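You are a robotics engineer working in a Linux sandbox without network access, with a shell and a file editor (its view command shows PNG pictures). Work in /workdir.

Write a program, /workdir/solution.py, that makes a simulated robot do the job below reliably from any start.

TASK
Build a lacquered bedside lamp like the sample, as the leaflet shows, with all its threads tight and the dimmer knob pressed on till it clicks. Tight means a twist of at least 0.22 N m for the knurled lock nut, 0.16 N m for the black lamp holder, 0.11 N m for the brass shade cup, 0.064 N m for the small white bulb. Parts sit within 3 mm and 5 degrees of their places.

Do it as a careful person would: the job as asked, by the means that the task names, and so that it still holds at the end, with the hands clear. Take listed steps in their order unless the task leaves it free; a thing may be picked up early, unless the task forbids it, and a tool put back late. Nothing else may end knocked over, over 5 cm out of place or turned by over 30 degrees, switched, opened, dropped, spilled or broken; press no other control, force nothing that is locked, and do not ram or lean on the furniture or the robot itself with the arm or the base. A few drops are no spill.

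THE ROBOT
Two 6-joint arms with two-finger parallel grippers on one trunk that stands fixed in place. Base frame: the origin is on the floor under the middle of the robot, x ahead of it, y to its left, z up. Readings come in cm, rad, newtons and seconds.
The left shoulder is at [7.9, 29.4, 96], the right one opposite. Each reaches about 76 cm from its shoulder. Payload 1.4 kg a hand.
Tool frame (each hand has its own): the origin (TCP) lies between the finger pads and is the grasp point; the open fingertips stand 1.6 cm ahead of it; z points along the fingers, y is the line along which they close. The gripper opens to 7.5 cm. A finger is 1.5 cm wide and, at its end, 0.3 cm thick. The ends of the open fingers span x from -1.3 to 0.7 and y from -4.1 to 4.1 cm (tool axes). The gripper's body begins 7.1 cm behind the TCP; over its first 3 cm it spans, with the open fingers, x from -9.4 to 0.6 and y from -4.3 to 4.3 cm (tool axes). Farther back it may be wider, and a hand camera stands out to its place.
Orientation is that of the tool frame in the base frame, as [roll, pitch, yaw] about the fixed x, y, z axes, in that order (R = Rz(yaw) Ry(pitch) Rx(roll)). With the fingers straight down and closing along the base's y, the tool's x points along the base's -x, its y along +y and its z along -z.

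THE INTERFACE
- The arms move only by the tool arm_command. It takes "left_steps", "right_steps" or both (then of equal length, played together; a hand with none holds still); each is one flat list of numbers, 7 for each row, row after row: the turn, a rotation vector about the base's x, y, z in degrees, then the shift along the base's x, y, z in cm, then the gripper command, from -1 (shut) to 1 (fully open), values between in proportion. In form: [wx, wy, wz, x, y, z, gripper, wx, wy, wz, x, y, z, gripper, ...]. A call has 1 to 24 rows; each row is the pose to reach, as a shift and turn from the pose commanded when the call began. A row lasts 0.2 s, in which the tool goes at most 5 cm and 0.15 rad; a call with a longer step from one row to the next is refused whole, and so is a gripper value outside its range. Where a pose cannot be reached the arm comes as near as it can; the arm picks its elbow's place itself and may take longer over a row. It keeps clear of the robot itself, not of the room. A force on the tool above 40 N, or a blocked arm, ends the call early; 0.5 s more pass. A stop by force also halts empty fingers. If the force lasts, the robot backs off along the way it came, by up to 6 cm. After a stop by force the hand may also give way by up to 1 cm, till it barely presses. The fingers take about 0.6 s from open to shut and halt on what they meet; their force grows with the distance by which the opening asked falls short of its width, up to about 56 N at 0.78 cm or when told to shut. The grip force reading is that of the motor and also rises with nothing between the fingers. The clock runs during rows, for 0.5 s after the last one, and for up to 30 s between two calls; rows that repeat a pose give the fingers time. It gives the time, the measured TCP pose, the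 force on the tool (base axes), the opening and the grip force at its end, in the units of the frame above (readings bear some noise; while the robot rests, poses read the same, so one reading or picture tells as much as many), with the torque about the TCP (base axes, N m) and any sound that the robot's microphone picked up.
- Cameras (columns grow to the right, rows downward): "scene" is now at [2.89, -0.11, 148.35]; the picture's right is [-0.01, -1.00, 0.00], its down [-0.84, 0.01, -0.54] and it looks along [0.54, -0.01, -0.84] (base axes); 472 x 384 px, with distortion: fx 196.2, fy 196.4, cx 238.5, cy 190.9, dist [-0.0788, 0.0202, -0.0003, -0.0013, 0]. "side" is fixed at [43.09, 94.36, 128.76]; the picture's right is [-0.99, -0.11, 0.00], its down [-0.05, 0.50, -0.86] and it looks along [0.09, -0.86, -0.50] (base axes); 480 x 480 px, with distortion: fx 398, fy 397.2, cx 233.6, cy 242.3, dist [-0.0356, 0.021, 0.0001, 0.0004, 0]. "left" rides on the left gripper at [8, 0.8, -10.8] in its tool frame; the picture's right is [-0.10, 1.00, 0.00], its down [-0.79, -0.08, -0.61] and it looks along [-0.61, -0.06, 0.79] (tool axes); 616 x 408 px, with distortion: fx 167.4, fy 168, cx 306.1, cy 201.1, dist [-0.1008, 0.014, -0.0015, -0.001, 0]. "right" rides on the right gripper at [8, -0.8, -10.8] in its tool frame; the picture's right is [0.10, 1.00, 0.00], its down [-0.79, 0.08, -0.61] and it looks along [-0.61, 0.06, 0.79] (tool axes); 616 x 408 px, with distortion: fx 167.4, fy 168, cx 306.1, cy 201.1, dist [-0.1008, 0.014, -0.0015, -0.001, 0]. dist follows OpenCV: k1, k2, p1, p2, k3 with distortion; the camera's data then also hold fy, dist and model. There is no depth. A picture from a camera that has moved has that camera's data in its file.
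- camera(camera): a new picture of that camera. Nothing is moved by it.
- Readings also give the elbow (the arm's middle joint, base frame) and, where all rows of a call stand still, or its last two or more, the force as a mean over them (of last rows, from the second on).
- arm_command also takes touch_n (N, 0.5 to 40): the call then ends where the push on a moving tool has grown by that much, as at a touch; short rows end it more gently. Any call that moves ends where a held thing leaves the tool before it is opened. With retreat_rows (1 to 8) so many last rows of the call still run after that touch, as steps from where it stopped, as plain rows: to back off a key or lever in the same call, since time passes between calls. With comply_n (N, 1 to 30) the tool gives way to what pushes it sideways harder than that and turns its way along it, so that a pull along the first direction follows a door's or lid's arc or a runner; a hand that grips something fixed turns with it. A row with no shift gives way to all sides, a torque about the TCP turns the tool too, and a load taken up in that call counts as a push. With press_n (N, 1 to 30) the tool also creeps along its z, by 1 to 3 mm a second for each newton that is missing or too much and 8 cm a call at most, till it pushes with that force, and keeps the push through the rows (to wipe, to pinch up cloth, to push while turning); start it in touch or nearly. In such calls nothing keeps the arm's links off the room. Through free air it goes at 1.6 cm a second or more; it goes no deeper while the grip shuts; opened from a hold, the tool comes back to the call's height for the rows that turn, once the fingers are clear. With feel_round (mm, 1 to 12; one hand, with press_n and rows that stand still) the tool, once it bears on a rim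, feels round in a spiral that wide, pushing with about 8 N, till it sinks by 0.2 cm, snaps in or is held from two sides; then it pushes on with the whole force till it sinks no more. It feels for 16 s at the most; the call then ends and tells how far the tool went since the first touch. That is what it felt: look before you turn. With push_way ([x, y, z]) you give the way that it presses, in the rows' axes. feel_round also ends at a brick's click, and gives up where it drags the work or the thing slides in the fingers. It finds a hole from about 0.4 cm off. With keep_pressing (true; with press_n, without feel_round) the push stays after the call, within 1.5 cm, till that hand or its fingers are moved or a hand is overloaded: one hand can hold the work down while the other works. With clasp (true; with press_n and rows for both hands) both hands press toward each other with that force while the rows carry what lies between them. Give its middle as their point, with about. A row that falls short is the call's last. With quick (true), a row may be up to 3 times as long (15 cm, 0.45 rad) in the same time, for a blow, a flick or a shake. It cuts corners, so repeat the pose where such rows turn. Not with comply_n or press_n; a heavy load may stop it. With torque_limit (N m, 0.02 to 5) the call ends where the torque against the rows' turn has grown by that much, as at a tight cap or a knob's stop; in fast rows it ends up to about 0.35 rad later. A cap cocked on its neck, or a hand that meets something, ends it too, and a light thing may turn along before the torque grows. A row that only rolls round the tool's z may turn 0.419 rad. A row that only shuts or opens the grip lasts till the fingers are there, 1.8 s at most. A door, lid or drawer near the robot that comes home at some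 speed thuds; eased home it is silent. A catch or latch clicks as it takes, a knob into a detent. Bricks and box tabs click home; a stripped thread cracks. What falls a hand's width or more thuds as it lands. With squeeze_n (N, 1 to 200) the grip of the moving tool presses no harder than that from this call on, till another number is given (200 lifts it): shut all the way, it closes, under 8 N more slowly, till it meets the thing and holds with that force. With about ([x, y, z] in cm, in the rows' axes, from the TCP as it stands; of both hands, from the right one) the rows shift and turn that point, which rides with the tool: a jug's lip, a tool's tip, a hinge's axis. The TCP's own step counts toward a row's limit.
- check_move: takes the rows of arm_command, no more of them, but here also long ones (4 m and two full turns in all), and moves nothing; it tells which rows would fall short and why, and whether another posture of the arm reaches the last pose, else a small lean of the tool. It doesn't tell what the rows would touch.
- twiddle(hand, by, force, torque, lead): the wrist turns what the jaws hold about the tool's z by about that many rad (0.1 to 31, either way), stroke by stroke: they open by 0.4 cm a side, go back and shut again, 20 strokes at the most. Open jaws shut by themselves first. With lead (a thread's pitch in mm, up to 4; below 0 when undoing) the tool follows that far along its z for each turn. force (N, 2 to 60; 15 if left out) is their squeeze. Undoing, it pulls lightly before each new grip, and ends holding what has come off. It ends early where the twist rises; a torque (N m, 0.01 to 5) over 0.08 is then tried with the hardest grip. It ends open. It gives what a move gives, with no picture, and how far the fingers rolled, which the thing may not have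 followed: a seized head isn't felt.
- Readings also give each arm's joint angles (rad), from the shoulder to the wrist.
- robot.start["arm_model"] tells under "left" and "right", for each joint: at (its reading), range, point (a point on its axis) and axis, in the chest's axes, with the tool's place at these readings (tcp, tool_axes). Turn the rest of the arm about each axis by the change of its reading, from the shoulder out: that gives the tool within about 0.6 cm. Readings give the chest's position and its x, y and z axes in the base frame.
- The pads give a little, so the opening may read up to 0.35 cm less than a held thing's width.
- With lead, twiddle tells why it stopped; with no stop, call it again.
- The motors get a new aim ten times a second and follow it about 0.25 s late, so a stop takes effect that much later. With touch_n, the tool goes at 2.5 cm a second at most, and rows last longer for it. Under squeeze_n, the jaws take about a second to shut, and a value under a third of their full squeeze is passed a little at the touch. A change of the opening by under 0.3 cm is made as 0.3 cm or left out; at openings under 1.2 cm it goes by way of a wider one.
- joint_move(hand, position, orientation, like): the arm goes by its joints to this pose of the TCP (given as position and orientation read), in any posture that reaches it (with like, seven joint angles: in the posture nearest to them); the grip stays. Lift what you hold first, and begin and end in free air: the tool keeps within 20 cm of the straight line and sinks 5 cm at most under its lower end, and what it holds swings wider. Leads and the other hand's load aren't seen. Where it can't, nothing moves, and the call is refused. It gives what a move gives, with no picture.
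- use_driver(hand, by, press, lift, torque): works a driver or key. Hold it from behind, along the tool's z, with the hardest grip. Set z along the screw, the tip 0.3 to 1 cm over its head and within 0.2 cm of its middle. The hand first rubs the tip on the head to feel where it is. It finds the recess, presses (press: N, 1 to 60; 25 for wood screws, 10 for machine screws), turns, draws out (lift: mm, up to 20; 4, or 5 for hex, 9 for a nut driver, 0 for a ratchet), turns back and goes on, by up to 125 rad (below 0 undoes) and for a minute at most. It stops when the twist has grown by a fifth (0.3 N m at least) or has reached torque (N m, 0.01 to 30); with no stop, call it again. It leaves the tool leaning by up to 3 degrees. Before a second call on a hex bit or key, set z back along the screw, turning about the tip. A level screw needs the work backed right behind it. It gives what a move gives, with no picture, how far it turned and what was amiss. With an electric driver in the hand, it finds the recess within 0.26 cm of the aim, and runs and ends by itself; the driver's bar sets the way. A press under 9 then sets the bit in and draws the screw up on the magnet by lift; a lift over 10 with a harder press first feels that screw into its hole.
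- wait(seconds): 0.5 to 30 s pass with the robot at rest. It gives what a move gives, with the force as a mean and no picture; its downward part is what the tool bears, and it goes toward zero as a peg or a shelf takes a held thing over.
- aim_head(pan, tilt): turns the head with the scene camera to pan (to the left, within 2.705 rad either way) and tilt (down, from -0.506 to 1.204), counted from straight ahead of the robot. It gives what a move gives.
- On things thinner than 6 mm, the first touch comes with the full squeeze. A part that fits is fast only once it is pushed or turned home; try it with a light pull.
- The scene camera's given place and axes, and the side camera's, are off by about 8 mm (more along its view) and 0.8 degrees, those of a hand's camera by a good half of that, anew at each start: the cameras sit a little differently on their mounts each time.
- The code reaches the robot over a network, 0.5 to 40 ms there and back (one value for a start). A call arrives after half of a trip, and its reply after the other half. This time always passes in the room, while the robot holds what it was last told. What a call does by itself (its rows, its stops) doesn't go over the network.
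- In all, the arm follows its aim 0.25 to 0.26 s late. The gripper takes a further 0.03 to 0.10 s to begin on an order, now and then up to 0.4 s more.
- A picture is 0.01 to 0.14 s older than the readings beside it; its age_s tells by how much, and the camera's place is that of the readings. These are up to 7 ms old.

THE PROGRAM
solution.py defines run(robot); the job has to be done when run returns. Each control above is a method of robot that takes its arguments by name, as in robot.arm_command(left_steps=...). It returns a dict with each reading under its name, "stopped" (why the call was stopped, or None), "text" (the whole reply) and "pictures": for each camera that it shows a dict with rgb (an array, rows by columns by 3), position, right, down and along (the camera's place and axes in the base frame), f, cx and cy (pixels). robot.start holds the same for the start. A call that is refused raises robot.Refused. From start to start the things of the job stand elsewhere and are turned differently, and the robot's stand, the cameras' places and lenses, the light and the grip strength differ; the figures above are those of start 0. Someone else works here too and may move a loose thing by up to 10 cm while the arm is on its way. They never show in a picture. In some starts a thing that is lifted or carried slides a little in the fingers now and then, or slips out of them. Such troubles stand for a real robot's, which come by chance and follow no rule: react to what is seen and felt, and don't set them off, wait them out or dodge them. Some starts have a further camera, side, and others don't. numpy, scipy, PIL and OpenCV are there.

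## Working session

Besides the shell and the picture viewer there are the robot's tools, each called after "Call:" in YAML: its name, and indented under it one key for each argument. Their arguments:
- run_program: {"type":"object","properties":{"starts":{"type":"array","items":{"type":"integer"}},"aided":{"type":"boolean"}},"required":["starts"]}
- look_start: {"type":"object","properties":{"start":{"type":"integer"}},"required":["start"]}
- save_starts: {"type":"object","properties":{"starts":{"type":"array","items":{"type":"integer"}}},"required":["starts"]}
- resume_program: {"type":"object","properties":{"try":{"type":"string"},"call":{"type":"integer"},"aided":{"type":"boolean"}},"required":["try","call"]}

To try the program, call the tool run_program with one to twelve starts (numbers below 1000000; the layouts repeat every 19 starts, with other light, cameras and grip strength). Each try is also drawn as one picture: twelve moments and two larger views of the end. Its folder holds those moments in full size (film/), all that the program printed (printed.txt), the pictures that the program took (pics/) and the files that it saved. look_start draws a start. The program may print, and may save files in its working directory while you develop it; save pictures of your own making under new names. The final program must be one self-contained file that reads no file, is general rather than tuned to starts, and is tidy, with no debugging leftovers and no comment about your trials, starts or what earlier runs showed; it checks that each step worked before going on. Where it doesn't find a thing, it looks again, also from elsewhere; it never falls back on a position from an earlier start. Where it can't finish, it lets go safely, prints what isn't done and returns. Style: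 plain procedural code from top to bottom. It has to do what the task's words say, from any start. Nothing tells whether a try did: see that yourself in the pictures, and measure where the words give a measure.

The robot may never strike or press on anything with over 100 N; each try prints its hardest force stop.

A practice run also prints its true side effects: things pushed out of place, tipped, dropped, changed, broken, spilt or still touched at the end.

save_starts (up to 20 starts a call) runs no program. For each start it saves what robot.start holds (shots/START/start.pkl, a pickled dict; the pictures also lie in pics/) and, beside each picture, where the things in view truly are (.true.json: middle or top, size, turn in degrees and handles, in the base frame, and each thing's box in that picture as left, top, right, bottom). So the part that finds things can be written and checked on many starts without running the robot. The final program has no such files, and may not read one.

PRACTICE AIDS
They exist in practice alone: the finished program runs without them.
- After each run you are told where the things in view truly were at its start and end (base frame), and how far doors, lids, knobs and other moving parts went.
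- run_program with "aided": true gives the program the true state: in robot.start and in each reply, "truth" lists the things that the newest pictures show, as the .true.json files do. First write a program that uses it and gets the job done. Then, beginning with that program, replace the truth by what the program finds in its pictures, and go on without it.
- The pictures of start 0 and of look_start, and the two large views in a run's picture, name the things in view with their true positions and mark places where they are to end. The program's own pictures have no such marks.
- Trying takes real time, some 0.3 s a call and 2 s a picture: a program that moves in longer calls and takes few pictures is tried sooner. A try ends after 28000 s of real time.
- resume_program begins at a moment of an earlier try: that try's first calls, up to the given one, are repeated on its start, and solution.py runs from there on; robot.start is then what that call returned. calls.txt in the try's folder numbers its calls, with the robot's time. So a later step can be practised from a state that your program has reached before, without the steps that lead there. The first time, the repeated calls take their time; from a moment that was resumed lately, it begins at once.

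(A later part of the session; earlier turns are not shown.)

Call:
run_program:
  starts: [98,102,104,105,110,95,100,108,109,111,112,113]
  aided: false

```text
start 98: the program ran to its end; ended at 1979 s after 1143 calls; force stops 0; side effects: none; picture: runs/031_start98/film.png
truly, at the start (base frame, cm): red cone middle [35.3, -9.8, 74.9], turned 69.0 degrees; yellow disc middle [50.2, 38.7, 74.4], turned 113.0 degrees; green bead middle [43.0, 30.1, 74.9], turned 33.0 degrees; brass spacer middle [39.1, 15.6, 74.4], turned 180.0 degrees; black vase middle [34.4, 3.5, 75.6], turned -111.0 degrees; brass spacer middle [37.4, 10.9, 74.4], turned 76.0 degrees; red bead middle [61.1, 47.6, 74.9], turned 88.0 degrees; yellow disc middle [51.6, 22.3, 74.4], turned -150.0 degrees; blue bead middle [34.7, 39.0, 74.9], turned -107.0 degrees; green neck middle [62.9, -31.3, 74.7], turned 114.0 degrees; amber lamp shade middle [54.8, -29.4, 77.9], turned -79.0 degrees; black shade crown middle [49.3, 12.4, 75.0], turned -82.0 degrees; knurled lock nut middle [29.2, -20.7, 74.4], turned -18.0 degrees; black lamp holder middle [46.3, -33.6, 75.7], turned 156.0 degrees; brass shade cup middle [36.5, -18.5, 74.7], turned 92.0 degrees; small white bulb middle [48.8, -11.7, 75.3], turned -31.0 degrees
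truly, at the end (base frame, cm): red cone middle [50.1, 0.0, 77.4], turned 63.0 degrees; yellow disc middle [50.1, 0.1, 78.7], turned 66.0 degrees; green bead middle [50.1, 0.0, 80.1], turned -8.0 degrees; brass spacer middle [50.1, 0.0, 81.4], turned 169.0 degrees; black vase middle [50.2, 0.1, 83.4], turned -137.0 degrees; brass spacer middle [50.1, -0.1, 85.4], turned 42.0 degrees; red bead middle [50.1, 0.0, 86.6], turned 0.0 degrees; yellow disc middle [50.1, 0.1, 88.0], turned 137.0 degrees; blue bead middle [50.1, 0.1, 89.3], turned 119.0 degrees; green neck middle [50.1, 0.0, 90.9], turned -147.0 degrees; amber lamp shade middle [50.2, 0.0, 98.3], turned -43.0 degrees; black shade crown middle [50.2, 0.0, 102.5], turned -92.0 degrees; knurled lock nut middle [50.1, 0.0, 92.1], turned -130.0 degrees; black lamp holder middle [50.1, 0.0, 94.5], turned -166.0 degrees; brass shade cup middle [50.1, 0.0, 94.7], turned 127.0 degrees; small white bulb middle [50.1, 0.0, 97.6], turned -170.0 degrees
missing []
   tight nut 10 2220 24 18 [0.31 0.3  0.28 0.33 0.29 0.35 0.38] 
   tight holder 11 1098 54 6 [0.07 0.04 0.04 0.04 0.03 0.02 0.08 0.15 0.18 0.21 0.26 0.3  0.32] 
   tight cup 12 1239 51 9 [-0.   -0.    0.04  0.07  0.06  0.08  0.11  0.15  0.14  0.19  0.19  0.32  0.37] 
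Trouble with the bulb: the right arm cannot reach along its way
   tight bulb 13 1089 45 6 [ 0.02 -0.01  0.03  0.1   0.08  0.11  0.11  0.11  0.15  0.33  0.34] 
The lamp is built.
end 1979.1 real 5822

start 102: the program ran to its end; ended at 1881 s after 1080 calls; force stops 0; side effects: none; picture: runs/031_start102/film.png
truly, at the start (base frame, cm): red cone middle [38.2, 4.0, 74.9], turned -169.0 degrees; yellow disc middle [31.7, 27.9, 74.4], turned -86.0 degrees; green bead middle [49.9, 37.4, 74.9], turned -111.0 degrees; brass spacer middle [33.2, 43.6, 74.4], turned -129.0 degrees; black vase middle [42.0, 54.7, 75.6], turned -143.0 degrees; brass spacer middle [65.5, 6.6, 74.4], turned -81.0 degrees; red bead middle [37.5, 14.6, 74.9], turned -144.0 degrees; yellow disc middle [59.9, 19.3, 74.4], turned 12.0 degrees; blue bead middle [58.5, 33.7, 74.9], turned -90.0 degrees; green neck middle [43.8, -8.1, 74.7], turned -2.0 degrees; amber lamp shade middle [35.3, -14.6, 77.9], turned -173.0 degrees; black shade crown middle [43.2, 23.1, 75.0], turned -113.0 degrees; knurled lock nut middle [64.6, -15.6, 74.4], turned 13.0 degrees; black lamp holder middle [61.5, -0.4, 75.7], turned 29.0 degrees; brass shade cup middle [50.8, -16.3, 74.7], turned 155.0 degrees; small white bulb middle [40.1, -20.1, 75.3], turned 80.0 degrees
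truly, at the end (base frame, cm): red cone middle [49.9, 3.5, 77.4], turned 161.0 degrees; yellow disc middle [49.9, 3.4, 78.7], turned -89.0 degrees; green bead middle [49.9, 3.4, 80.1], turned 167.0 degrees; brass spacer middle [50.0, 3.4, 85.4], turned 88.0 degrees; black vase middle [49.9, 3.5, 83.4], turned 107.0 degrees; brass spacer middle [50.0, 3.4, 81.4], turned -122.0 degrees; red bead middle [49.9, 3.5, 86.6], turned 160.0 degrees; yellow disc middle [50.0, 3.4, 88.0], turned -67.0 degrees; blue bead middle [49.9, 3.4, 89.3], turned -164.0 degrees; green neck middle [49.9, 3.4, 90.9], turned 136.0 degrees; amber lamp shade middle [49.9, 3.4, 98.3], turned 172.0 degrees; black shade crown middle [49.9, 3.4, 102.5], turned -135.0 degrees; knurled lock nut middle [50.0, 3.4, 92.1], turned -38.0 degrees; black lamp holder middle [50.0, 3.4, 94.5], turned 27.0 degrees; brass shade cup middle [50.0, 3.4, 94.7], turned 173.0 degrees; small white bulb middle [50.0, 3.4, 97.6], turned -98.0 degrees
missing []
  MOVED disc 1 0.4 0.48 [ 0.1  -0.06 -0.07] [-0.02  0.01  1.  ]
   tight nut 10 2229 33 18 [0.36 0.19 0.25 0.32 0.41 0.3  0.31 0.33 0.35 0.44] 
   tight holder 11 1089 45 12 [-0.    0.02  0.05  0.16  0.15  0.18  0.22  0.26  0.26  0.37  0.35] 
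   tight cup 12 1197 9 15 [0.19 0.42 0.65] 
   tight bulb 13 1092 48 6 [0.05 0.01 0.02 0.04 0.1  0.04 0.09 0.11 0.18 0.29 0.25] 
The lamp is built.
end 1880.9 real 5657

start 104: the program ran to its end; ended at 1784 s after 1000 calls; force stops 0; side effects: none; picture: runs/031_start104/film.png
truly, at the start (base frame, cm): red cone middle [57.0, 51.7, 74.9], turned 149.0 degrees; yellow disc middle [34.4, 17.4, 74.4], turned -45.0 degrees; green bead middle [36.8, 42.0, 74.9], turned -49.0 degrees; brass spacer middle [38.9, -5.4, 74.4], turned -145.0 degrees; black vase middle [65.1, 6.8, 75.6], turned -126.0 degrees; brass spacer middle [67.1, 14.9, 74.4], turned -86.0 degrees; red bead middle [32.7, 0.7, 74.9], turned 115.0 degrees; yellow disc middle [47.4, 24.6, 74.4], turned -53.0 degrees; blue bead middle [55.5, 37.2, 74.9], turned 95.0 degrees; green neck middle [32.1, -25.9, 74.7], turned 91.0 degrees; amber lamp shade middle [59.3, -28.1, 77.9], turned 54.0 degrees; black shade crown middle [51.4, -8.9, 75.0], turned -115.0 degrees; knurled lock nut middle [47.7, 16.3, 74.4], turned -159.0 degrees; black lamp holder middle [34.4, -11.1, 75.7], turned -127.0 degrees; brass shade cup middle [48.3, -29.7, 74.7], turned 97.0 degrees; small white bulb middle [65.5, -7.8, 75.3], turned 167.0 degrees
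truly, at the end (base frame, cm): red cone middle [50.1, 4.8, 77.4], turned 94.0 degrees; yellow disc middle [50.0, 4.8, 88.0], turned -20.0 degrees; green bead middle [50.1, 4.8, 80.1], turned -125.0 degrees; brass spacer middle [50.0, 4.8, 85.4], turned -132.0 degrees; black vase middle [50.1, 4.8, 83.4], turned -139.0 degrees; brass spacer middle [50.1, 4.8, 81.4], turned -106.0 degrees; red bead middle [50.0, 4.8, 86.7], turned 130.0 degrees; yellow disc middle [50.1, 4.8, 78.7], turned -76.0 degrees; blue bead middle [50.0, 4.8, 89.4], turned 50.0 degrees; green neck middle [50.0, 4.7, 91.0], turned 96.0 degrees; amber lamp shade middle [50.0, 4.8, 98.3], turned 91.0 degrees; black shade crown middle [49.9, 4.8, 102.5], turned -103.0 degrees; knurled lock nut middle [50.0, 4.8, 92.1], turned -154.0 degrees; black lamp holder middle [50.0, 4.8, 94.5], turned -124.0 degrees; brass shade cup middle [50.0, 4.8, 94.7], turned 131.0 degrees; small white bulb middle [50.0, 4.8, 97.6], turned -154.0 degrees
missing []
   tight nut 10 2139 15 3 [0.32 0.26 0.37 0.41] 
   tight holder 11 1095 51 9 [0.01 0.04 0.01 0.04 0.14 0.11 0.18 0.19 0.28 0.26 0.3  0.34] 
   tight cup 12 1170 54 15 [0.04 0.04 0.05 0.06 0.06 0.09 0.1  0.13 0.18 0.22 0.18 0.2  0.33 0.29] 
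   tight bulb 13 1092 48 3 [0.04 0.04 0.03 0.03 0.1  0.09 0.12 0.1  0.12 0.27 0.21] 
The lamp is built.
end 1783.8 real 5335

start 105: the program ran to its end; ended at 1920 s after 1077 calls; force stops 0; side effects: none; picture: runs/031_start105/film.png
truly, at the start (base frame, cm): red cone middle [51.5, 16.4, 74.9], turned -64.0 degrees; yellow disc middle [34.0, 34.1, 74.4], turned -5.0 degrees; green bead middle [35.5, 44.9, 74.9], turned 138.0 degrees; brass spacer middle [32.1, 10.1, 74.4], turned 105.0 degrees; black vase middle [52.9, 46.8, 75.6], turned -146.0 degrees; brass spacer middle [30.8, 21.1, 74.4], turned 137.0 degrees; red bead middle [37.7, 9.3, 74.9], turned 83.0 degrees; yellow disc middle [39.1, 23.1, 74.4], turned 75.0 degrees; blue bead middle [63.9, 36.2, 74.9], turned -95.0 degrees; green neck middle [64.3, -4.0, 74.7], turned 13.0 degrees; amber lamp shade middle [49.4, -21.6, 77.9], turned -26.0 degrees; black shade crown middle [59.0, -18.8, 75.0], turned -66.0 degrees; knurled lock nut middle [39.3, -1.7, 74.4], turned -6.0 degrees; black lamp holder middle [47.5, -41.0, 75.7], turned -40.0 degrees; brass shade cup middle [35.1, -11.5, 74.7], turned 99.0 degrees; small white bulb middle [42.0, -26.6, 75.3], turned 74.0 degrees
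truly, at the end (base frame, cm): red cone middle [50.2, 0.0, 77.4], turned -76.0 degrees; yellow disc middle [50.2, -0.1, 88.0], turned -104.0 degrees; green bead middle [50.2, -0.1, 80.1], turned 52.0 degrees; brass spacer middle [50.2, -0.1, 81.4], turned 115.0 degrees; black vase middle [50.2, -0.1, 83.4], turned 157.0 degrees; brass spacer middle [50.2, -0.1, 85.4], turned 166.0 degrees; red bead middle [50.2, -0.1, 86.7], turned 74.0 degrees; yellow disc middle [50.3, -0.1, 78.7], turned 50.0 degrees; blue bead middle [50.2, -0.1, 89.4], turned -145.0 degrees; green neck middle [50.3, -0.1, 91.0], turned -35.0 degrees; amber lamp shade middle [50.2, 0.1, 98.3], turned -2.0 degrees; black shade crown middle [50.3, 0.1, 102.5], turned -42.0 degrees; knurled lock nut middle [50.3, 0.0, 92.1], turned 5.0 degrees; black lamp holder middle [50.3, 0.0, 94.5], turned 14.0 degrees; brass shade cup middle [50.3, 0.0, 94.7], turned 99.0 degrees; small white bulb middle [50.3, 0.0, 97.6], turned -137.0 degrees
missing []
   tight nut 10 2157 33 9 [0.06 0.07 0.16 0.14 0.15 0.21 0.29 0.33 0.41 0.45] 
   tight holder 11 1101 57 9 [-0.03  0.01  0.02  0.05  0.02  0.04  0.1   0.12  0.15  0.19  0.22  0.28  0.31  0.32] 
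   tight cup 12 1326 66 12 [ 0.02  0.01  0.04 -0.02 -0.01  0.03  0.12  0.13  0.13  0.17  0.21  0.19  0.21  0.3   0.25] 
   tight bulb 13 1098 54 3 [ 0.06  0.01 -0.01  0.01  0.02  0.07  0.06  0.08  0.1   0.12  0.13  0.1   0.33  0.34] 
The lamp is built.
end 1920.3 real 5779

start 110: the program ran to its end; ended at 2038 s after 1170 calls; force stops 0; side effects: none; picture: runs/031_start110/film.png
truly, at the start (base frame, cm): red cone middle [52.8, 31.4, 74.9], turned -42.0 degrees; yellow disc middle [49.7, 46.8, 74.4], turned 98.0 degrees; green bead middle [64.3, 23.1, 74.9], turned 163.0 degrees; brass spacer middle [43.7, 5.0, 74.4], turned -73.0 degrees; black vase middle [40.8, 25.3, 75.6], turned 140.0 degrees; brass spacer middle [64.9, 32.6, 74.4], turned -33.0 degrees; red bead middle [42.0, 35.3, 74.9], turned 154.0 degrees; yellow disc middle [39.3, 57.3, 74.4], turned 102.0 degrees; blue bead middle [57.1, 41.2, 74.9], turned -135.0 degrees; green neck middle [36.3, 17.9, 74.7], turned -85.0 degrees; amber lamp shade middle [69.9, 11.2, 77.9], turned -61.0 degrees; black shade crown middle [53.2, 21.5, 75.0], turned 180.0 degrees; knurled lock nut middle [55.3, -16.7, 74.4], turned -59.0 degrees; black lamp holder middle [44.4, 14.3, 75.7], turned -19.0 degrees; brass shade cup middle [38.9, -34.3, 74.7], turned -32.0 degrees; small white bulb middle [47.5, -0.6, 75.3], turned 119.0 degrees
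truly, at the end (base frame, cm): red cone middle [54.9, 9.9, 77.4], turned -59.0 degrees; yellow disc middle [54.9, 9.9, 78.7], turned 45.0 degrees; green bead middle [55.0, 9.9, 80.1], turned 147.0 degrees; brass spacer middle [54.9, 10.0, 85.4], turned -91.0 degrees; black vase middle [54.9, 10.0, 83.4], turned 100.0 degrees; brass spacer middle [54.9, 9.9, 81.4], turned -68.0 degrees; red bead middle [55.0, 10.0, 86.7], turned 88.0 degrees; yellow disc middle [55.0, 10.0, 88.0], turned 2.0 degrees; blue bead middle [54.9, 10.0, 89.3], turned 150.0 degrees; green neck middle [54.9, 9.9, 90.9], turned 44.0 degrees; amber lamp shade middle [54.9, 10.0, 98.3], turned -42.0 degrees; black shade crown middle [54.8, 10.0, 102.5], turned 158.0 degrees; knurled lock nut middle [54.9, 9.9, 92.1], turned -93.0 degrees; black lamp holder middle [54.9, 9.9, 94.5], turned -15.0 degrees; brass shade cup middle [54.9, 9.9, 94.7], turned 31.0 degrees; small white bulb middle [54.9, 9.9, 97.6], turned 174.0 degrees
missing []
   tight nut 10 2235 39 12 [0.2  0.19 0.1  0.21 0.25 0.31 0.27 0.3  0.38 0.32 0.35 0.35] 
   tight holder 11 1071 27 3 [0.03 0.1  0.11 0.21 0.22 0.3  0.3 ] 
   tight cup 12 1281 21 12 [0.12 0.18 0.18 0.19 0.29 0.26] 
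Trouble with the bulb: the right arm cannot reach along its way
  gone crown 15 0.08
  fallen crown 15 0.68 (array([60.1 , 24.12, 74.  ]), array([0., 0., 1.]))
   tight bulb 13 1185 69 15 [-0.04 -0.01 -0.03 -0.02 -0.    0.03  0.05  0.06  0.09  0.1   0.13  0.13  0.15  0.14  0.27  0.3 ] 
The lamp is built.
end 2037.8 real 6006

start 95: the program ran to its end; ended at 1845 s after 1043 calls; force stops 0; side effects: none; picture: runs/031_start95/film.png
truly, at the start (base frame, cm): red cone middle [37.6, 9.6, 74.9], turned 43.0 degrees; yellow disc middle [44.5, 44.5, 74.4], turned -46.0 degrees; green bead middle [68.5, 36.2, 74.9], turned -47.0 degrees; brass spacer middle [56.9, 34.2, 74.4], turned 66.0 degrees; black vase middle [54.0, 25.7, 75.6], turned -28.0 degrees; brass spacer middle [52.7, 41.0, 74.4], turned 56.0 degrees; red bead middle [44.0, 21.2, 74.9], turned -10.0 degrees; yellow disc middle [40.2, 31.5, 74.4], turned -21.0 degrees; blue bead middle [66.5, 44.6, 74.9], turned -105.0 degrees; green neck middle [68.5, 10.5, 74.7], turned 16.0 degrees; amber lamp shade middle [55.9, -27.6, 77.9], turned -107.0 degrees; black shade crown middle [59.2, -13.8, 75.0], turned 63.0 degrees; knurled lock nut middle [43.4, -3.7, 74.4], turned 81.0 degrees; black lamp holder middle [52.7, -37.5, 75.7], turned 28.0 degrees; brass shade cup middle [67.4, -3.2, 74.7], turned -7.0 degrees; small white bulb middle [44.3, -37.1, 75.3], turned -118.0 degrees
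truly, at the end (base frame, cm): red cone middle [53.9, 1.3, 77.4], turned -15.0 degrees; yellow disc middle [53.9, 1.3, 78.7], turned -144.0 degrees; green bead middle [53.9, 1.4, 80.1], turned -128.0 degrees; brass spacer middle [53.9, 1.4, 85.4], turned -35.0 degrees; black vase middle [53.9, 1.4, 83.4], turned -109.0 degrees; brass spacer middle [53.9, 1.4, 81.4], turned -37.0 degrees; red bead middle [53.9, 1.4, 86.6], turned -98.0 degrees; yellow disc middle [54.0, 1.3, 88.0], turned -132.0 degrees; blue bead middle [53.9, 1.4, 89.3], turned 128.0 degrees; green neck middle [53.9, 1.4, 90.9], turned 12.0 degrees; amber lamp shade middle [54.0, 1.4, 98.3], turned -75.0 degrees; black shade crown middle [53.9, 1.3, 102.5], turned 78.0 degrees; knurled lock nut middle [53.9, 1.3, 92.1], turned 3.0 degrees; black lamp holder middle [53.9, 1.3, 94.5], turned 52.0 degrees; brass shade cup middle [53.9, 1.3, 94.7], turned -4.0 degrees; small white bulb middle [53.9, 1.3, 97.6], turned -141.0 degrees
missing []
   tight nut 10 2253 57 18 [0.18 0.29 0.16 0.13 0.25 0.22 0.25 0.35 0.27 0.3  0.34 0.27 0.33 0.35 0.29 0.32 0.3  0.4 ] 
   tight holder 11 1092 48 6 [0.05 0.04 0.05 0.04 0.03 0.01 0.06 0.13 0.17 0.22 0.26 0.29 0.31] 
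   tight cup 12 1161 45 9 [0.02 0.02 0.07 0.07 0.09 0.1  0.15 0.14 0.17 0.21 0.24 0.29] 
   tight bulb 13 1089 45 6 [0.02 0.05 0.06 0.06 0.08 0.13 0.1  0.12 0.11 0.13 0.26 0.32] 
The lamp is built.
end 1845.1 real 5351

start 100: the program ran to its end; ended at 1899 s after 1096 calls; force stops 0; side effects: none; picture: runs/031_start100/film.png
truly, at the start (base frame, cm): red cone middle [62.7, 8.1, 74.9], turned -26.0 degrees; yellow disc middle [44.2, 10.5, 74.4], turned -7.0 degrees; green bead middle [42.7, 2.8, 74.9], turned 124.0 degrees; brass spacer middle [46.9, 34.1, 74.4], turned 74.0 degrees; black vase middle [37.9, 35.2, 75.6], turned -142.0 degrees; brass spacer middle [41.4, 23.2, 74.4], turned -63.0 degrees; red bead middle [59.1, 25.2, 74.9], turned 90.0 degrees; yellow disc middle [58.0, 33.4, 74.4], turned -106.0 degrees; blue bead middle [66.0, 16.5, 74.9], turned 48.0 degrees; green neck middle [36.3, -31.7, 74.7], turned 11.0 degrees; amber lamp shade middle [60.9, -18.4, 77.9], turned 44.0 degrees; black shade crown middle [41.2, -6.2, 75.0], turned 67.0 degrees; knurled lock nut middle [71.5, -8.8, 74.4], turned 106.0 degrees; black lamp holder middle [67.4, -0.7, 75.7], turned -52.0 degrees; brass shade cup middle [58.2, -29.3, 74.7], turned 172.0 degrees; small white bulb middle [41.6, -22.5, 75.3], turned 152.0 degrees
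truly, at the end (base frame, cm): red cone middle [55.0, -4.8, 77.4], turned -46.0 degrees; yellow disc middle [54.9, -4.9, 88.0], turned -29.0 degrees; green bead middle [55.0, -4.8, 80.1], turned 119.0 degrees; brass spacer middle [54.9, -4.7, 81.4], turned 27.0 degrees; black vase middle [55.0, -4.8, 83.4], turned 129.0 degrees; brass spacer middle [55.0, -4.8, 85.4], turned -81.0 degrees; red bead middle [54.9, -4.9, 86.7], turned 52.0 degrees; yellow disc middle [55.0, -4.9, 78.7], turned -152.0 degrees; blue bead middle [54.9, -4.9, 89.4], turned 10.0 degrees; green neck middle [54.9, -4.9, 91.0], turned 115.0 degrees; amber lamp shade middle [54.9, -4.8, 98.3], turned 61.0 degrees; black shade crown middle [55.0, -4.7, 102.5], turned 60.0 degrees; knurled lock nut middle [54.9, -4.8, 92.1], turned 128.0 degrees; black lamp holder middle [54.9, -4.8, 94.5], turned -64.0 degrees; brass shade cup middle [54.9, -4.8, 94.7], turned -168.0 degrees; small white bulb middle [54.9, -4.8, 97.6], turned -112.0 degrees
missing []
   tight nut 10 2169 45 6 [0.05 0.12 0.1  0.1  0.1  0.15 0.17 0.16 0.21 0.21 0.21 0.31 0.4  0.45] 
  MOVED holder 11 0.13 0.43 [0.99 0.08 0.  ] [0. 0. 1.]
   tight holder 11 1146 30 3 [0.06 0.07 0.09 0.16 0.18 0.19 0.22 0.3  0.28] 
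   tight cup 12 1101 57 15 [0.05 0.03 0.02 0.03 0.04 0.06 0.09 0.11 0.17 0.19 0.19 0.2  0.2  0.32 0.32] 
   tight bulb 13 1092 48 6 [-0.01 -0.01  0.03  0.05  0.1   0.13  0.11  0.12  0.14  0.34  0.43] 
The lamp is built.
end 1898.9 real 5491

start 108: the program ran to its end; ended at 2173 s after 1232 calls; force stops 0; side effects: none; picture: runs/031_start108/film.png
truly, at the start (base frame, cm): red cone middle [58.0, 29.4, 74.9], turned 53.0 degrees; yellow disc middle [49.3, 41.5, 74.4], turned 121.0 degrees; green bead middle [60.8, 13.6, 74.9], turned 50.0 degrees; brass spacer middle [45.4, 28.7, 74.4], turned 113.0 degrees; black vase middle [43.5, 7.6, 75.6], turned 83.0 degrees; brass spacer middle [60.7, 21.0, 74.4], turned 109.0 degrees; red bead middle [50.9, 19.8, 74.9], turned -4.0 degrees; yellow disc middle [38.8, 38.9, 74.4], turned 55.0 degrees; blue bead middle [40.8, 19.7, 74.9], turned 19.0 degrees; green neck middle [58.1, -36.0, 74.7], turned -79.0 degrees; amber lamp shade middle [60.9, -13.5, 77.9], turned -129.0 degrees; black shade crown middle [35.8, -10.2, 75.0], turned -132.0 degrees; knurled lock nut middle [44.9, -40.9, 74.4], turned -75.0 degrees; black lamp holder middle [67.1, -22.3, 75.7], turned -78.0 degrees; brass shade cup middle [46.1, -20.6, 74.7], turned 174.0 degrees; small white bulb middle [37.4, -22.6, 75.3], turned -74.0 degrees
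truly, at the end (base frame, cm): red cone middle [55.1, 0.0, 77.4], turned 20.0 degrees; yellow disc middle [55.2, -0.1, 78.7], turned 76.0 degrees; green bead middle [55.1, -0.1, 80.1], turned 26.0 degrees; brass spacer middle [55.1, -0.1, 85.4], turned 58.0 degrees; black vase middle [55.0, -0.1, 83.4], turned 59.0 degrees; brass spacer middle [55.1, -0.1, 81.4], turned 78.0 degrees; red bead middle [55.0, -0.1, 86.7], turned -56.0 degrees; yellow disc middle [55.0, -0.1, 88.0], turned -27.0 degrees; blue bead middle [55.0, -0.1, 89.3], turned -23.0 degrees; green neck middle [55.1, -0.1, 90.9], turned 11.0 degrees; amber lamp shade middle [55.0, -0.1, 98.3], turned -113.0 degrees; black shade crown middle [55.1, -0.2, 102.5], turned -109.0 degrees; knurled lock nut middle [55.1, -0.1, 92.1], turned -34.0 degrees; black lamp holder middle [55.1, -0.1, 94.5], turned -53.0 degrees; brass shade cup middle [55.1, -0.1, 94.7], turned -172.0 degrees; small white bulb middle [55.1, -0.1, 97.6], turned -103.0 degrees
missing []
Trouble with the green bead: the green bead is not where it was
  fallen green bead 2 0.74 (array([65.48, 18.34, 74.  ]), array([0., 0., 1.]))
   tight nut 10 2229 33 12 [0.26 0.22 0.24 0.28 0.29 0.27 0.29 0.33 0.35 0.36] 
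   tight holder 11 1089 45 9 [-0.    0.01  0.05  0.1   0.14  0.15  0.15  0.22  0.24  0.28  0.3 ] 
   tight cup 12 1155 39 12 [0.04 0.04 0.11 0.19 0.16 0.2  0.2  0.2  0.26 0.33] 
Trouble with the bulb: no hand gets a good hold of the bulb
   tight bulb 13 1086 42 12 [-0.05  0.02  0.    0.07  0.07  0.14  0.15  0.16  0.33  0.32] 
The lamp is built.
end 2172.7 real 6012

start 109: the program ran to its end; ended at 1845 s after 1015 calls; force stops 0; side effects: none; picture: runs/031_start109/film.png
truly, at the start (base frame, cm): red cone middle [31.1, 10.4, 74.9], turned -109.0 degrees; yellow disc middle [53.1, 40.1, 74.4], turned 117.0 degrees; green bead middle [57.7, 4.5, 74.9], turned -158.0 degrees; brass spacer middle [37.8, 37.7, 74.4], turned 86.0 degrees; black vase middle [27.4, 36.1, 75.6], turned -132.0 degrees; brass spacer middle [45.9, 24.6, 74.4], turned 97.0 degrees; red bead middle [32.2, 45.5, 74.9], turned 88.0 degrees; yellow disc middle [44.3, 39.5, 74.4], turned 174.0 degrees; blue bead middle [52.3, 17.3, 74.9], turned 161.0 degrees; green neck middle [29.8, -18.3, 74.7], turned 165.0 degrees; amber lamp shade middle [53.8, -8.9, 77.9], turned -162.0 degrees; black shade crown middle [36.2, 20.1, 75.0], turned 122.0 degrees; knurled lock nut middle [26.6, -4.0, 74.4], turned 88.0 degrees; black lamp holder middle [45.0, -6.9, 75.7], turned 17.0 degrees; brass shade cup middle [45.9, -24.5, 74.7], turned 95.0 degrees; small white bulb middle [42.4, -32.8, 75.3], turned 166.0 degrees
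truly, at the end (base frame, cm): red cone middle [45.1, 4.8, 77.4], turned -132.0 degrees; yellow disc middle [45.1, 4.9, 88.0], turned 62.0 degrees; green bead middle [45.1, 4.7, 80.1], turned -137.0 degrees; brass spacer middle [45.1, 4.8, 85.4], turned 8.0 degrees; black vase middle [45.0, 4.8, 83.4], turned -168.0 degrees; brass spacer middle [45.1, 4.7, 81.4], turned 80.0 degrees; red bead middle [45.1, 4.8, 86.7], turned -21.0 degrees; yellow disc middle [45.2, 4.8, 78.7], turned 123.0 degrees; blue bead middle [45.2, 4.8, 89.4], turned 134.0 degrees; green neck middle [45.1, 4.7, 91.0], turned -86.0 degrees; amber lamp shade middle [45.1, 4.8, 98.3], turned -139.0 degrees; black shade crown middle [45.1, 4.8, 102.5], turned 105.0 degrees; knurled lock nut middle [45.1, 4.8, 92.1], turned 63.0 degrees; black lamp holder middle [45.1, 4.8, 94.5], turned 27.0 degrees; brass shade cup middle [45.1, 4.8, 94.7], turned 112.0 degrees; small white bulb middle [45.1, 4.8, 97.6], turned -95.0 degrees
missing []
   tight nut 10 2142 18 6 [0.22 0.28 0.3  0.39 0.44] 
  MOVED holder 11 0.48 0.56 [-0.03 -0.02  0.  ] [0.06 0.05 1.  ]
   tight holder 11 1092 48 6 [0.02 0.02 0.03 0.05 0.14 0.11 0.16 0.18 0.27 0.31 0.36] 
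   tight cup 12 1203 15 9 [0.23 0.19 0.3  0.33] 
   tight bulb 13 1092 48 3 [ 0.01 -0.02  0.02  0.07  0.11  0.13  0.1   0.13  0.12  0.1   0.31  0.38] 
The lamp is built.
end 1844.8 real 5731

start 111: the program ran to its end; ended at 1932 s after 1114 calls; force stops 0; side effects: none; picture: runs/031_start111/film.png
truly, at the start (base frame, cm): red cone middle [32.7, 46.8, 74.9], turned -79.0 degrees; yellow disc middle [36.7, 8.4, 74.4], turned 151.0 degrees; green bead middle [61.4, 3.5, 74.9], turned 42.0 degrees; brass spacer middle [47.5, 11.4, 74.4], turned -116.0 degrees; black vase middle [63.9, 21.2, 75.6], turned -148.0 degrees; brass spacer middle [66.6, 36.2, 74.4], turned -65.0 degrees; red bead middle [35.9, 20.1, 74.9], turned 29.0 degrees; yellow disc middle [52.7, 18.1, 74.4], turned -8.0 degrees; blue bead middle [40.8, 38.8, 74.9], turned -172.0 degrees; green neck middle [32.1, -25.0, 74.7], turned 8.0 degrees; amber lamp shade middle [46.7, -40.2, 77.9], turned 103.0 degrees; black shade crown middle [53.4, -20.5, 75.0], turned 95.0 degrees; knurled lock nut middle [63.1, -5.7, 74.4], turned -137.0 degrees; black lamp holder middle [38.2, -18.4, 75.7], turned 40.0 degrees; brass shade cup middle [35.4, -5.1, 74.7], turned -86.0 degrees; small white bulb middle [30.7, -32.6, 75.3], turned -178.0 degrees
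truly, at the end (base frame, cm): red cone middle [50.2, -0.3, 77.4], turned 175.0 degrees; yellow disc middle [50.2, -0.3, 88.0], turned -143.0 degrees; green bead middle [50.2, -0.3, 80.1], turned 30.0 degrees; brass spacer middle [50.2, -0.3, 81.4], turned -136.0 degrees; black vase middle [50.2, -0.3, 83.4], turned -179.0 degrees; brass spacer middle [50.2, -0.3, 85.4], turned -115.0 degrees; red bead middle [50.1, -0.2, 86.7], turned 28.0 degrees; yellow disc middle [50.2, -0.2, 78.7], turned -41.0 degrees; blue bead middle [50.2, -0.3, 89.4], turned 125.0 degrees; green neck middle [50.2, -0.3, 91.0], turned -144.0 degrees; amber lamp shade middle [50.3, -0.3, 98.3], turned 151.0 degrees; black shade crown middle [50.4, -0.1, 102.5], turned 118.0 degrees; knurled lock nut middle [50.2, -0.3, 92.1], turned -114.0 degrees; black lamp holder middle [50.2, -0.3, 94.5], turned 51.0 degrees; brass shade cup middle [50.2, -0.3, 94.7], turned -98.0 degrees; small white bulb middle [50.2, -0.3, 97.6], turned -157.0 degrees
missing []
   tight nut 10 2166 42 3 [0.02 0.07 0.04 0.12 0.17 0.13 0.2  0.26 0.25 0.27 0.46 0.5 ] 
   tight holder 11 1098 54 9 [0.05 0.06 0.04 0.04 0.03 0.02 0.12 0.18 0.19 0.24 0.27 0.31 0.32] 
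   tight cup 12 1233 45 9 [-0.01 -0.02  0.06  0.07  0.11  0.12  0.17  0.15  0.2   0.19  0.29  0.3 ] 
   tight bulb 13 1095 51 9 [0.03 0.05 0.05 0.03 0.05 0.09 0.06 0.13 0.09 0.14 0.14 0.38 0.31] 
The lamp is built.
end 1931.7 real 6325

start 112: the program ran to its end; ended at 1881 s after 1067 calls; force stops 0; side effects: none; picture: runs/031_start112/film.png
truly, at the start (base frame, cm): red cone middle [40.0, 32.0, 74.9], turned 21.0 degrees; yellow disc middle [36.8, 12.8, 74.4], turned 58.0 degrees; green bead middle [35.4, -10.5, 74.9], turned -76.0 degrees; brass spacer middle [44.3, 0.6, 74.4], turned 62.0 degrees; black vase middle [60.7, 16.6, 75.6], turned 100.0 degrees; brass spacer middle [35.5, 22.9, 74.4], turned 99.0 degrees; red bead middle [52.5, 6.6, 74.9], turned -63.0 degrees; yellow disc middle [44.3, 21.7, 74.4], turned -29.0 degrees; blue bead middle [63.0, 24.2, 74.9], turned -63.0 degrees; green neck middle [61.0, -5.1, 74.7], turned -41.0 degrees; amber lamp shade middle [37.5, -22.8, 77.9], turned 34.0 degrees; black shade crown middle [51.1, -23.4, 75.0], turned 81.0 degrees; knurled lock nut middle [34.2, -31.5, 74.4], turned 4.0 degrees; black lamp holder middle [44.3, 6.0, 75.7], turned -64.0 degrees; brass shade cup middle [44.8, -52.7, 74.7], turned -164.0 degrees; small white bulb middle [46.2, -32.1, 75.3], turned 75.0 degrees
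truly, at the end (base frame, cm): red cone middle [50.0, -10.4, 77.4], turned -30.0 degrees; yellow disc middle [50.1, -10.4, 88.0], turned 37.0 degrees; green bead middle [50.1, -10.4, 80.1], turned -98.0 degrees; brass spacer middle [50.0, -10.4, 85.4], turned 75.0 degrees; black vase middle [50.0, -10.4, 83.4], turned 67.0 degrees; brass spacer middle [50.1, -10.4, 81.4], turned 46.0 degrees; red bead middle [50.0, -10.4, 86.7], turned -85.0 degrees; yellow disc middle [50.0, -10.5, 78.7], turned -64.0 degrees; blue bead middle [50.0, -10.4, 89.4], turned -109.0 degrees; green neck middle [50.0, -10.5, 91.0], turned -157.0 degrees; amber lamp shade middle [50.0, -10.3, 98.3], turned 22.0 degrees; black shade crown middle [50.1, -10.2, 102.5], turned 98.0 degrees; knurled lock nut middle [50.0, -10.4, 92.1], turned 8.0 degrees; black lamp holder middle [50.0, -10.4, 94.5], turned -85.0 degrees; brass shade cup middle [50.0, -10.4, 94.7], turned -120.0 degrees; small white bulb middle [50.0, -10.4, 97.6], turned -168.0 degrees
missing []
   tight nut 10 2142 18 3 [0.22 0.27 0.27 0.41 0.51] 
   tight holder 11 1101 57 3 [0.07 0.06 0.04 0.03 0.05 0.03 0.07 0.08 0.14 0.19 0.21 0.21 0.29 0.31] 
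Trouble with the cup: the right arm fell short of its place
   tight cup 12 1332 72 9 [0.02 0.03 0.01 0.02 0.09 0.01 0.04 0.09 0.09 0.11 0.12 0.16 0.18 0.2  0.19 0.17 0.28 0.32] 
   tight bulb 13 1089 45 6 [0.05 0.04 0.07 0.07 0.12 0.11 0.1  0.15 0.07 0.14 0.32 0.32] 
The lamp is built.
end 1881.4 real 5936

start 113: the program ran to its end; ended at 2049 s after 1113 calls; force stops 0; side effects: none; picture: runs/031_start113/film.png
truly, at the start (base frame, cm): red cone middle [63.3, 24.9, 74.9], turned 87.0 degrees; yellow disc middle [35.0, 39.5, 74.4], turned -177.0 degrees; green bead middle [36.3, 30.4, 74.9], turned 78.0 degrees; brass spacer middle [41.4, 38.5, 74.4], turned -169.0 degrees; black vase middle [32.8, 49.4, 75.6], turned 10.0 degrees; brass spacer middle [54.9, 29.0, 74.4], turned 67.0 degrees; red bead middle [39.1, 17.8, 74.9], turned -98.0 degrees; yellow disc middle [64.2, 12.6, 74.4], turned -87.0 degrees; blue bead middle [47.3, 19.5, 74.9], turned 69.0 degrees; green neck middle [35.0, 10.7, 74.7], turned 80.0 degrees; amber lamp shade middle [45.1, -18.3, 77.9], turned 173.0 degrees; black shade crown middle [33.4, -10.1, 75.0], turned 68.0 degrees; knurled lock nut middle [38.8, 2.7, 74.4], turned -89.0 degrees; black lamp holder middle [54.4, -6.5, 75.7], turned 34.0 degrees; brass shade cup middle [45.9, -8.7, 74.7], turned -138.0 degrees; small white bulb middle [56.1, -29.8, 75.3], turned -65.0 degrees
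truly, at the end (base frame, cm): red cone middle [50.0, 5.0, 77.4], turned 56.0 degrees; yellow disc middle [50.0, 5.0, 88.0], turned 92.0 degrees; green bead middle [50.0, 5.0, 80.1], turned 7.0 degrees; brass spacer middle [50.0, 5.0, 81.4], turned 147.0 degrees; black vase middle [50.0, 5.1, 83.4], turned -71.0 degrees; brass spacer middle [50.1, 5.0, 85.4], turned 36.0 degrees; red bead middle [50.0, 5.1, 86.7], turned -109.0 degrees; yellow disc middle [50.0, 4.9, 78.7], turned -102.0 degrees; blue bead middle [50.1, 5.0, 89.4], turned 46.0 degrees; green neck middle [50.0, 5.0, 91.0], turned 97.0 degrees; amber lamp shade middle [50.0, 5.0, 98.3], turned -168.0 degrees; black shade crown middle [50.1, 5.1, 102.5], turned 58.0 degrees; knurled lock nut middle [50.0, 5.0, 92.1], turned -58.0 degrees; black lamp holder middle [50.0, 5.0, 94.5], turned 50.0 degrees; brass shade cup middle [50.0, 5.0, 94.7], turned -113.0 degrees; small white bulb middle [50.0, 5.0, 97.6], turned -148.0 degrees
missing ['shade']
missing ['shade']
missing []
Trouble with the cone: the cone is not where it was
  fallen cone 0 0.71 (array([66.01, 30.7 , 74.  ]), array([0., 0., 1.]))
   tight nut 10 2154 30 6 [0.15 0.08 0.1  0.12 0.19 0.18 0.28 0.37 0.36] 
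   tight holder 11 1071 27 9 [0.05 0.07 0.11 0.18 0.23 0.24 0.29 0.3 ] 
Trouble with the cup: stopped in row 7 (left hand): the held thing left the tool; the commanded pose is now the measured one
  fallen cup 12 0.65 (array([44.51, -7.71, 74.  ]), array([0., 0., 1.]))
   tight cup 12 1104 60 9 [0.06 0.02 0.04 0.07 0.05 0.03 0.05 0.05 0.07 0.09 0.07 0.12 0.15 0.2  0.18 0.24 0.23] 
   tight bulb 13 1098 54 3 [ 0.02  0.02  0.07  0.05 -0.01  0.05  0.04  0.07  0.1   0.1   0.14  0.1   0.24  0.3 ] 
The lamp is built.
end 2048.5 real 5636
```

```bash
cd /workdir; for s in 98 102 104 105 110 95 100 108 109 111 112 113; do echo "== $s"; grep -E "  pin |heard|snap" runs/031_start$s/full.txt | cut -c1-200 | tail -4; done; ls runs/031_start98 | head; ls runs/031_start98/film
```

```text
== 98
62    >> 62 arm_command ['heard: thud']
1097   pin 0.59 4 175.34
1136    >> 1136 arm_command ['heard: snap']
1136    press 22 [1.2, -0.6, 17.6] [-0.6   0.18 -0.98] 1.87 snap
== 102
1038   pin 0.51 4 160.31
1073    >> 1073 arm_command ['heard: snap']
1073    press 19 [-0.2, 1.4, 16.4] [-0.21 -0.13 -0.88] 1.89 snap
== 104
959   pin 0.51 4 177.94
994    >> 994 arm_command ['heard: snap']
994    press 25 [2.2, -1.8, 18.9] [-0.69  0.18 -1.19] 1.86 snap
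== 105
54    >> 54 arm_command ['heard: thud']
1037   pin 0.53 4 178.92
1070    >> 1070 arm_command ['heard: snap']
1070    press 25 [-1.4, 0.5, 21.0] [-0.5  -0.47 -1.21] 1.87 snap
== 110
1095   pin 0.47 4 177.75
1163    >> 1163 arm_command ['heard: snap']
1163    press 25 [-3.1, 1.5, 22.7] [-0.53  0.34 -1.11] 1.85 snap
== 95
999   pin 0.37 4 138.42
1036    >> 1036 arm_command ['heard: snap']
1036    press 25 [-4.1, 2.5, 21.7] [-0.49  0.27 -1.14] 1.91 snap
== 100
65    >> 65 arm_command ['heard: thud']
1045   pin 0.54 4 174.45
1089    >> 1089 arm_command ['heard: snap']
1089    press 22 [2.4, 0.6, 18.9] [-0.6  -0.05 -1.06] 1.89 snap
== 108
56    >> 56 arm_command ['heard: thud']
1191   pin 0.58 4 178.7
1225    >> 1225 arm_command ['heard: snap']
1225    press 19 [0.5, -0.7, 16.2] [-0.22 -0.21 -0.74] 1.87 snap
== 109
969   pin 0.45 3 175.55
1008    >> 1008 arm_command ['heard: snap']
1008    press 22 [0.3, -0.2, 16.8] [-0.52  0.32 -1.1 ] 1.87 snap
== 111
57    >> 57 arm_command ['heard: thud']
1074   pin 0.56 4 176.19
1108    >> 1108 arm_command ['heard: snap']
1108    press 25 [0.5, 0.3, 19.3] [-0.71  0.09 -1.4 ] 1.87 snap
== 112
75    >> 75 arm_command ['heard: thud']
1022   pin 0.53 4 176.94
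1060    >> 1060 arm_command ['heard: snap']
1060    press 28 [-5.2, -2.9, 24.9] [-0.85 -0.55 -1.33] 1.89 snap
== 113
149    >> 149 arm_command ['heard: thud']
1073   pin 0.58 4 179.02
1108    >> 1108 arm_command ['heard: snap']
1108    press 19 [-1.1, 0.8, 15.5] [-0.33 -0.14 -0.99] 1.87 snap
calls.txt
ck1032.pkl
ck1060.pkl
ck1088.pkl
ck1140.pkl
ck121.pkl
ck145.pkl
ck190.pkl
ck217.pkl
ck245.pkl
00_0s.png
01_45s.png
02_126s.png
03_215s.png
04_330s.png
05_508s.png
06_698s.png
07_914s.png
08_1127s.png
09_1396s.png
10_1668s.png
11_1979s.png
```

View /workdir/runs/031_start113/film.png

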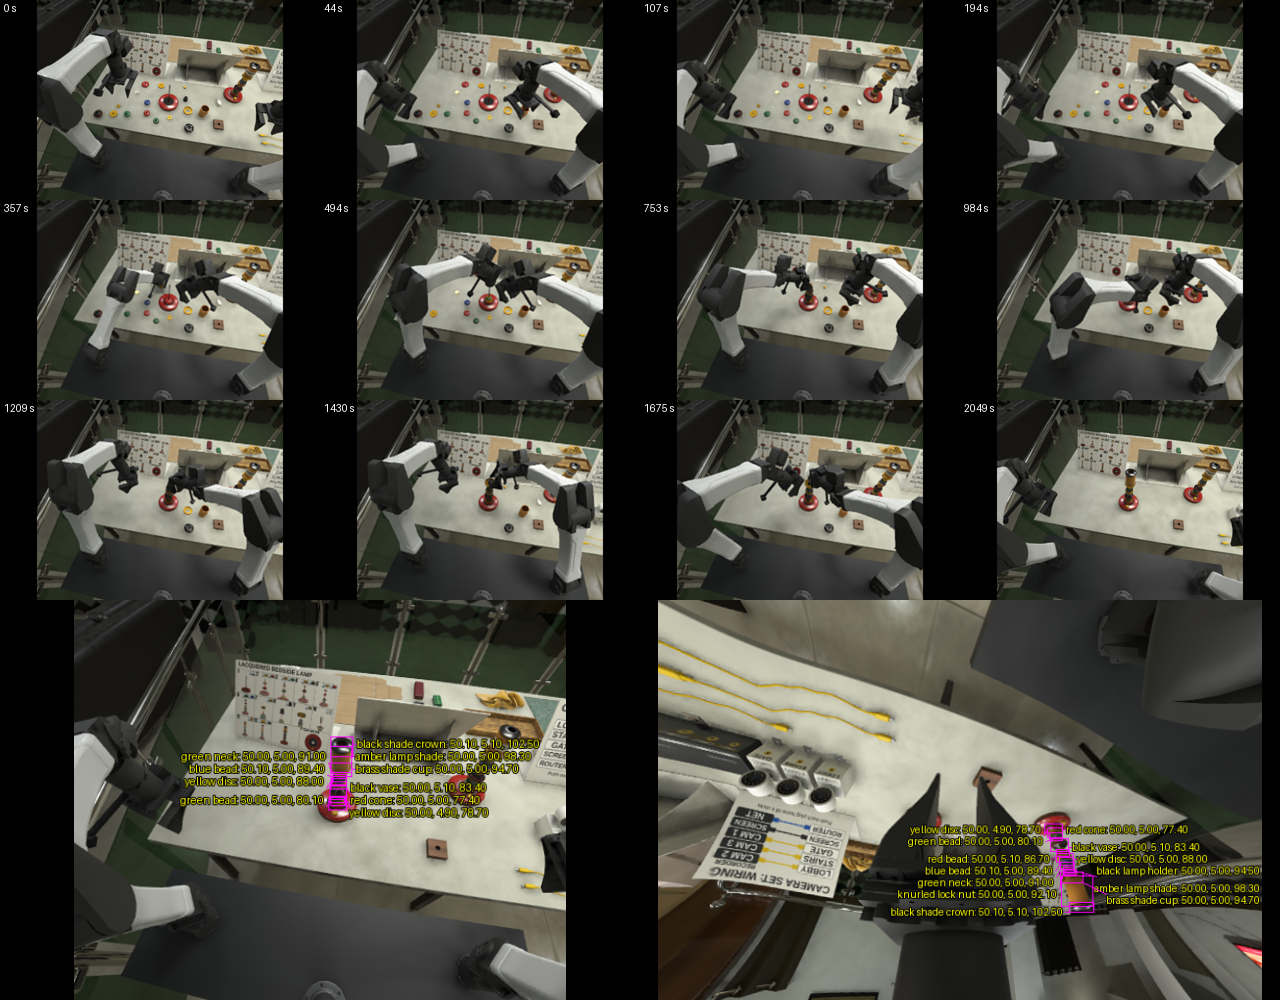

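```bash
cd /workdir && for s in 98 102 110 95 108 104 100; do echo "== $s"; awk '/checkpoint neck/{f=1} /checkpoint nut/{f=0} f' runs/031_start$s/full.txt | grep -E "stroke|window|tight|free|pulled" | tail -6 | cut -c1-220; done; for s in 98 102 104 105 110 95 100 108 109 111 112 113; do grep -E "pick cone" runs/031_start$s/full.txt | cut -c1-100; done
```

```text
== 98
475    stroke 816.6 1962 [48.92 -0.52] 2.81 0.18 [-3.  -6.6 -0.3] 
480    stroke 828.5 2070 [48.92 -0.53] 2.81 0.19 [-2.9 -6.6 -0.9] 
485    stroke 838.7 2124 [48.92 -0.52] 2.81 0.19 [3.5 0.9 0.5] 
496    free [0.09 0.09 0.09 0.08 0.06 0.08 0.12 0.07 0.15]
523    window 2196 [0.11 0.1  0.1  0.16 0.11 0.12 0.14 0.14 0.17 0.16 0.16 0.17 0.21 0.23 0.27 0.24 0.28 0.26 0.25 0.22 0.27 0.25 0.26] 
534    tight nut 10 2220 24 18 [0.31 0.3  0.28 0.33 0.29 0.35 0.38] 
== 102
464    stroke 816.8 1962 [49.03  4.99] 2.81 0.21 [-2.6 -8.3 -1.8] 
469    stroke 828.5 2070 [49.03  4.99] 2.81 0.22 [-1.8 -8.1 -1.4] 
474    stroke 839.0 2124 [49.03  4.98] 2.81 0.15 [5.  2.5 0.1] 
485    free [0.14 0.09 0.06 0.12 0.08 0.06 0.11 0.11 0.14]
511    window 2196 [0.07 0.05 0.05 0.14 0.13 0.17 0.14 0.12 0.12 0.15 0.19 0.18 0.18 0.19 0.19 0.21 0.24 0.23 0.24 0.2  0.14 0.17] 
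525    tight nut 10 2229 33 18 [0.36 0.19 0.25 0.32 0.41 0.3  0.31 0.33 0.35 0.44] 
== 110
441    stroke 777.8 1962 [55.38  9.74] 2.8 0.16 [-7.2 -1.4 -1.3] 
446    stroke 789.5 2070 [55.39  9.73] 2.83 0.2 [-7.7 -1.8  0.3] 
451    stroke 799.9 2124 [55.39  9.73] 2.8 0.2 [ 3.7 -2.3 -1.2] 
462    free [0.15 0.15 0.14 0.11 0.09 0.09 0.08 0.12 0.16]
487    window 2196 [0.   0.07 0.04 0.04 0.12 0.08 0.11 0.11 0.16 0.13 0.16 0.19 0.12 0.2  0.2  0.14 0.17 0.17 0.22 0.17 0.18] 
503    tight nut 10 2235 39 12 [0.2  0.19 0.1  0.21 0.25 0.31 0.27 0.3  0.38 0.32 0.35 0.35] 
== 95
456    stroke 798.9 1962 [53.51  3.75] 2.81 0.17 [-7.1 -2.3 -0.5] 
461    stroke 810.7 2070 [53.51  3.75] 2.81 0.18 [-6.5 -1.6  0.1] 
466    stroke 821.1 2124 [53.49  3.73] 2.81 0.16 [ 5.8 -4.3 -1.7] 
477    free [0.13 0.12 0.1  0.08 0.09 0.07 0.1  0.12 0.15]
503    window 2196 [0.05 0.09 0.05 0.06 0.04 0.08 0.09 0.1  0.08 0.12 0.13 0.09 0.13 0.13 0.13 0.15 0.12 0.12 0.11 0.12 0.16 0.09] 
525    tight nut 10 2253 57 18 [0.18 0.29 0.16 0.13 0.25 0.22 0.25 0.35 0.27 0.3  0.34 0.27 0.33 0.35 0.29 0.32 0.3  0.4 ] 
== 108
511    stroke 886.7 1962 [54.78  0.58] 2.79 0.18 [-5.1 -8.5  0.1] 
516    stroke 898.5 2070 [54.78  0.57] 2.81 0.19 [-4.1 -8.   0.3] 
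521    stroke 908.9 2124 [54.77  0.57] 2.79 0.16 [5.6 3.2 0. ] 
532    free [0.14 0.11 0.13 0.08 0.1  0.1  0.13 0.07 0.16]
557    window 2196 [0.01 0.05 0.06 0.08 0.08 0.08 0.1  0.1  0.11 0.1  0.14 0.13 0.16 0.18 0.2  0.19 0.19 0.19 0.22 0.18 0.21] 
571    tight nut 10 2229 33 12 [0.26 0.22 0.24 0.28 0.29 0.27 0.29 0.33 0.35 0.36] 
== 104
459    stroke 798.8 1854 [48.67  5.45] 2.82 0.16 [-4.4 -8.3 -0.5] 
464    stroke 810.7 1962 [48.67  5.45] 2.82 0.19 [-3.6 -7.4 -0.5] 
469    stroke 822.5 2070 [48.67  5.45] 2.82 0.16 [-2.4 -8.   1.1] 
474    stroke 833.1 2124 [48.67  5.45] 2.82 0.31 [5.1 2.7 0.2] 
485    free [0.15 0.11 0.06 0.07 0.06 0.05 0.13 0.12 0.09]
493    tight nut 10 2139 15 3 [0.32 0.26 0.37 0.41] 
== 100
536    stroke 905.9 1854 [53.33 -4.22] 2.82 0.21 [-3.7 -6.8 -0.2] 
541    stroke 918.0 1962 [53.32 -4.2 ] 2.82 0.2 [-3.3 -7.6 -0.8] 
546    stroke 930.4 2070 [53.33 -4.2 ] 2.81 0.19 [-4.2 -6.9  0.5] 
551    stroke 941.6 2124 [53.34 -4.2 ] 2.82 0.18 [3.1 1.1 0.8] 
562    free [0.08 0.11 0.08 0.07 0.05 0.12 0.13 0.13 0.13]
580    tight nut 10 2169 45 6 [0.05 0.12 0.1  0.1  0.1  0.15 0.17 0.16 0.21 0.21 0.21 0.31 0.4  0.45] 
29   pick cone 0 right 42 -0.0 7.4 0.04 [ 34.19 -10.11  74.  ] [0. 0. 1.]
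29   pick cone 0 right 42 0.0 7.4 0.0 [37.32  3.98 74.  ] [-0.  0.  1.]
29   pick cone 0 left 42 -0.0 7.4 0.3 [55.53 52.33 74.  ] [-0. -0.  1.]
29   pick cone 0 right 42 0.0 7.4 0.0 [50.08 16.79 74.  ] [-0. -0.  1.]
30   pick cone 0 left 42 -12.0 7.4 0.6 [53.26 31.09 74.  ] [-0. -0.  1.]
29   pick cone 0 right 42 0.0 7.4 0.29 [37.5   9.46 74.  ] [0. 0. 1.]
29   pick cone 0 left 42 -0.0 7.4 0.3 [60.81  9.04 74.  ] [-0. -0.  1.]
29   pick cone 0 left 42 -0.0 7.4 0.3 [57.38 30.03 74.  ] [-0. -0.  1.]
30   pick cone 0 right 42 -0.0 7.4 0.98 [29.79 10.85 74.  ] [ 0. -0.  1.]
29   pick cone 0 left 42 36.0 7.4 1.2 [31.23 47.25 74.  ] [ 0. -0.  1.]
29   pick cone 0 left 42 -0.0 7.4 0.3 [39.12 33.08 74.  ] [ 0. -0.  1.]
85   pick cone 0 left 42 -0.0 7.4 0.3 [62.57 25.25 74.  ] [ 0. -0.  1.]
119   pick cone 0 left 42 -0.0 7.4 0.23 [66.01 30.71 74.  ] [ 0. -0.  1.]
```

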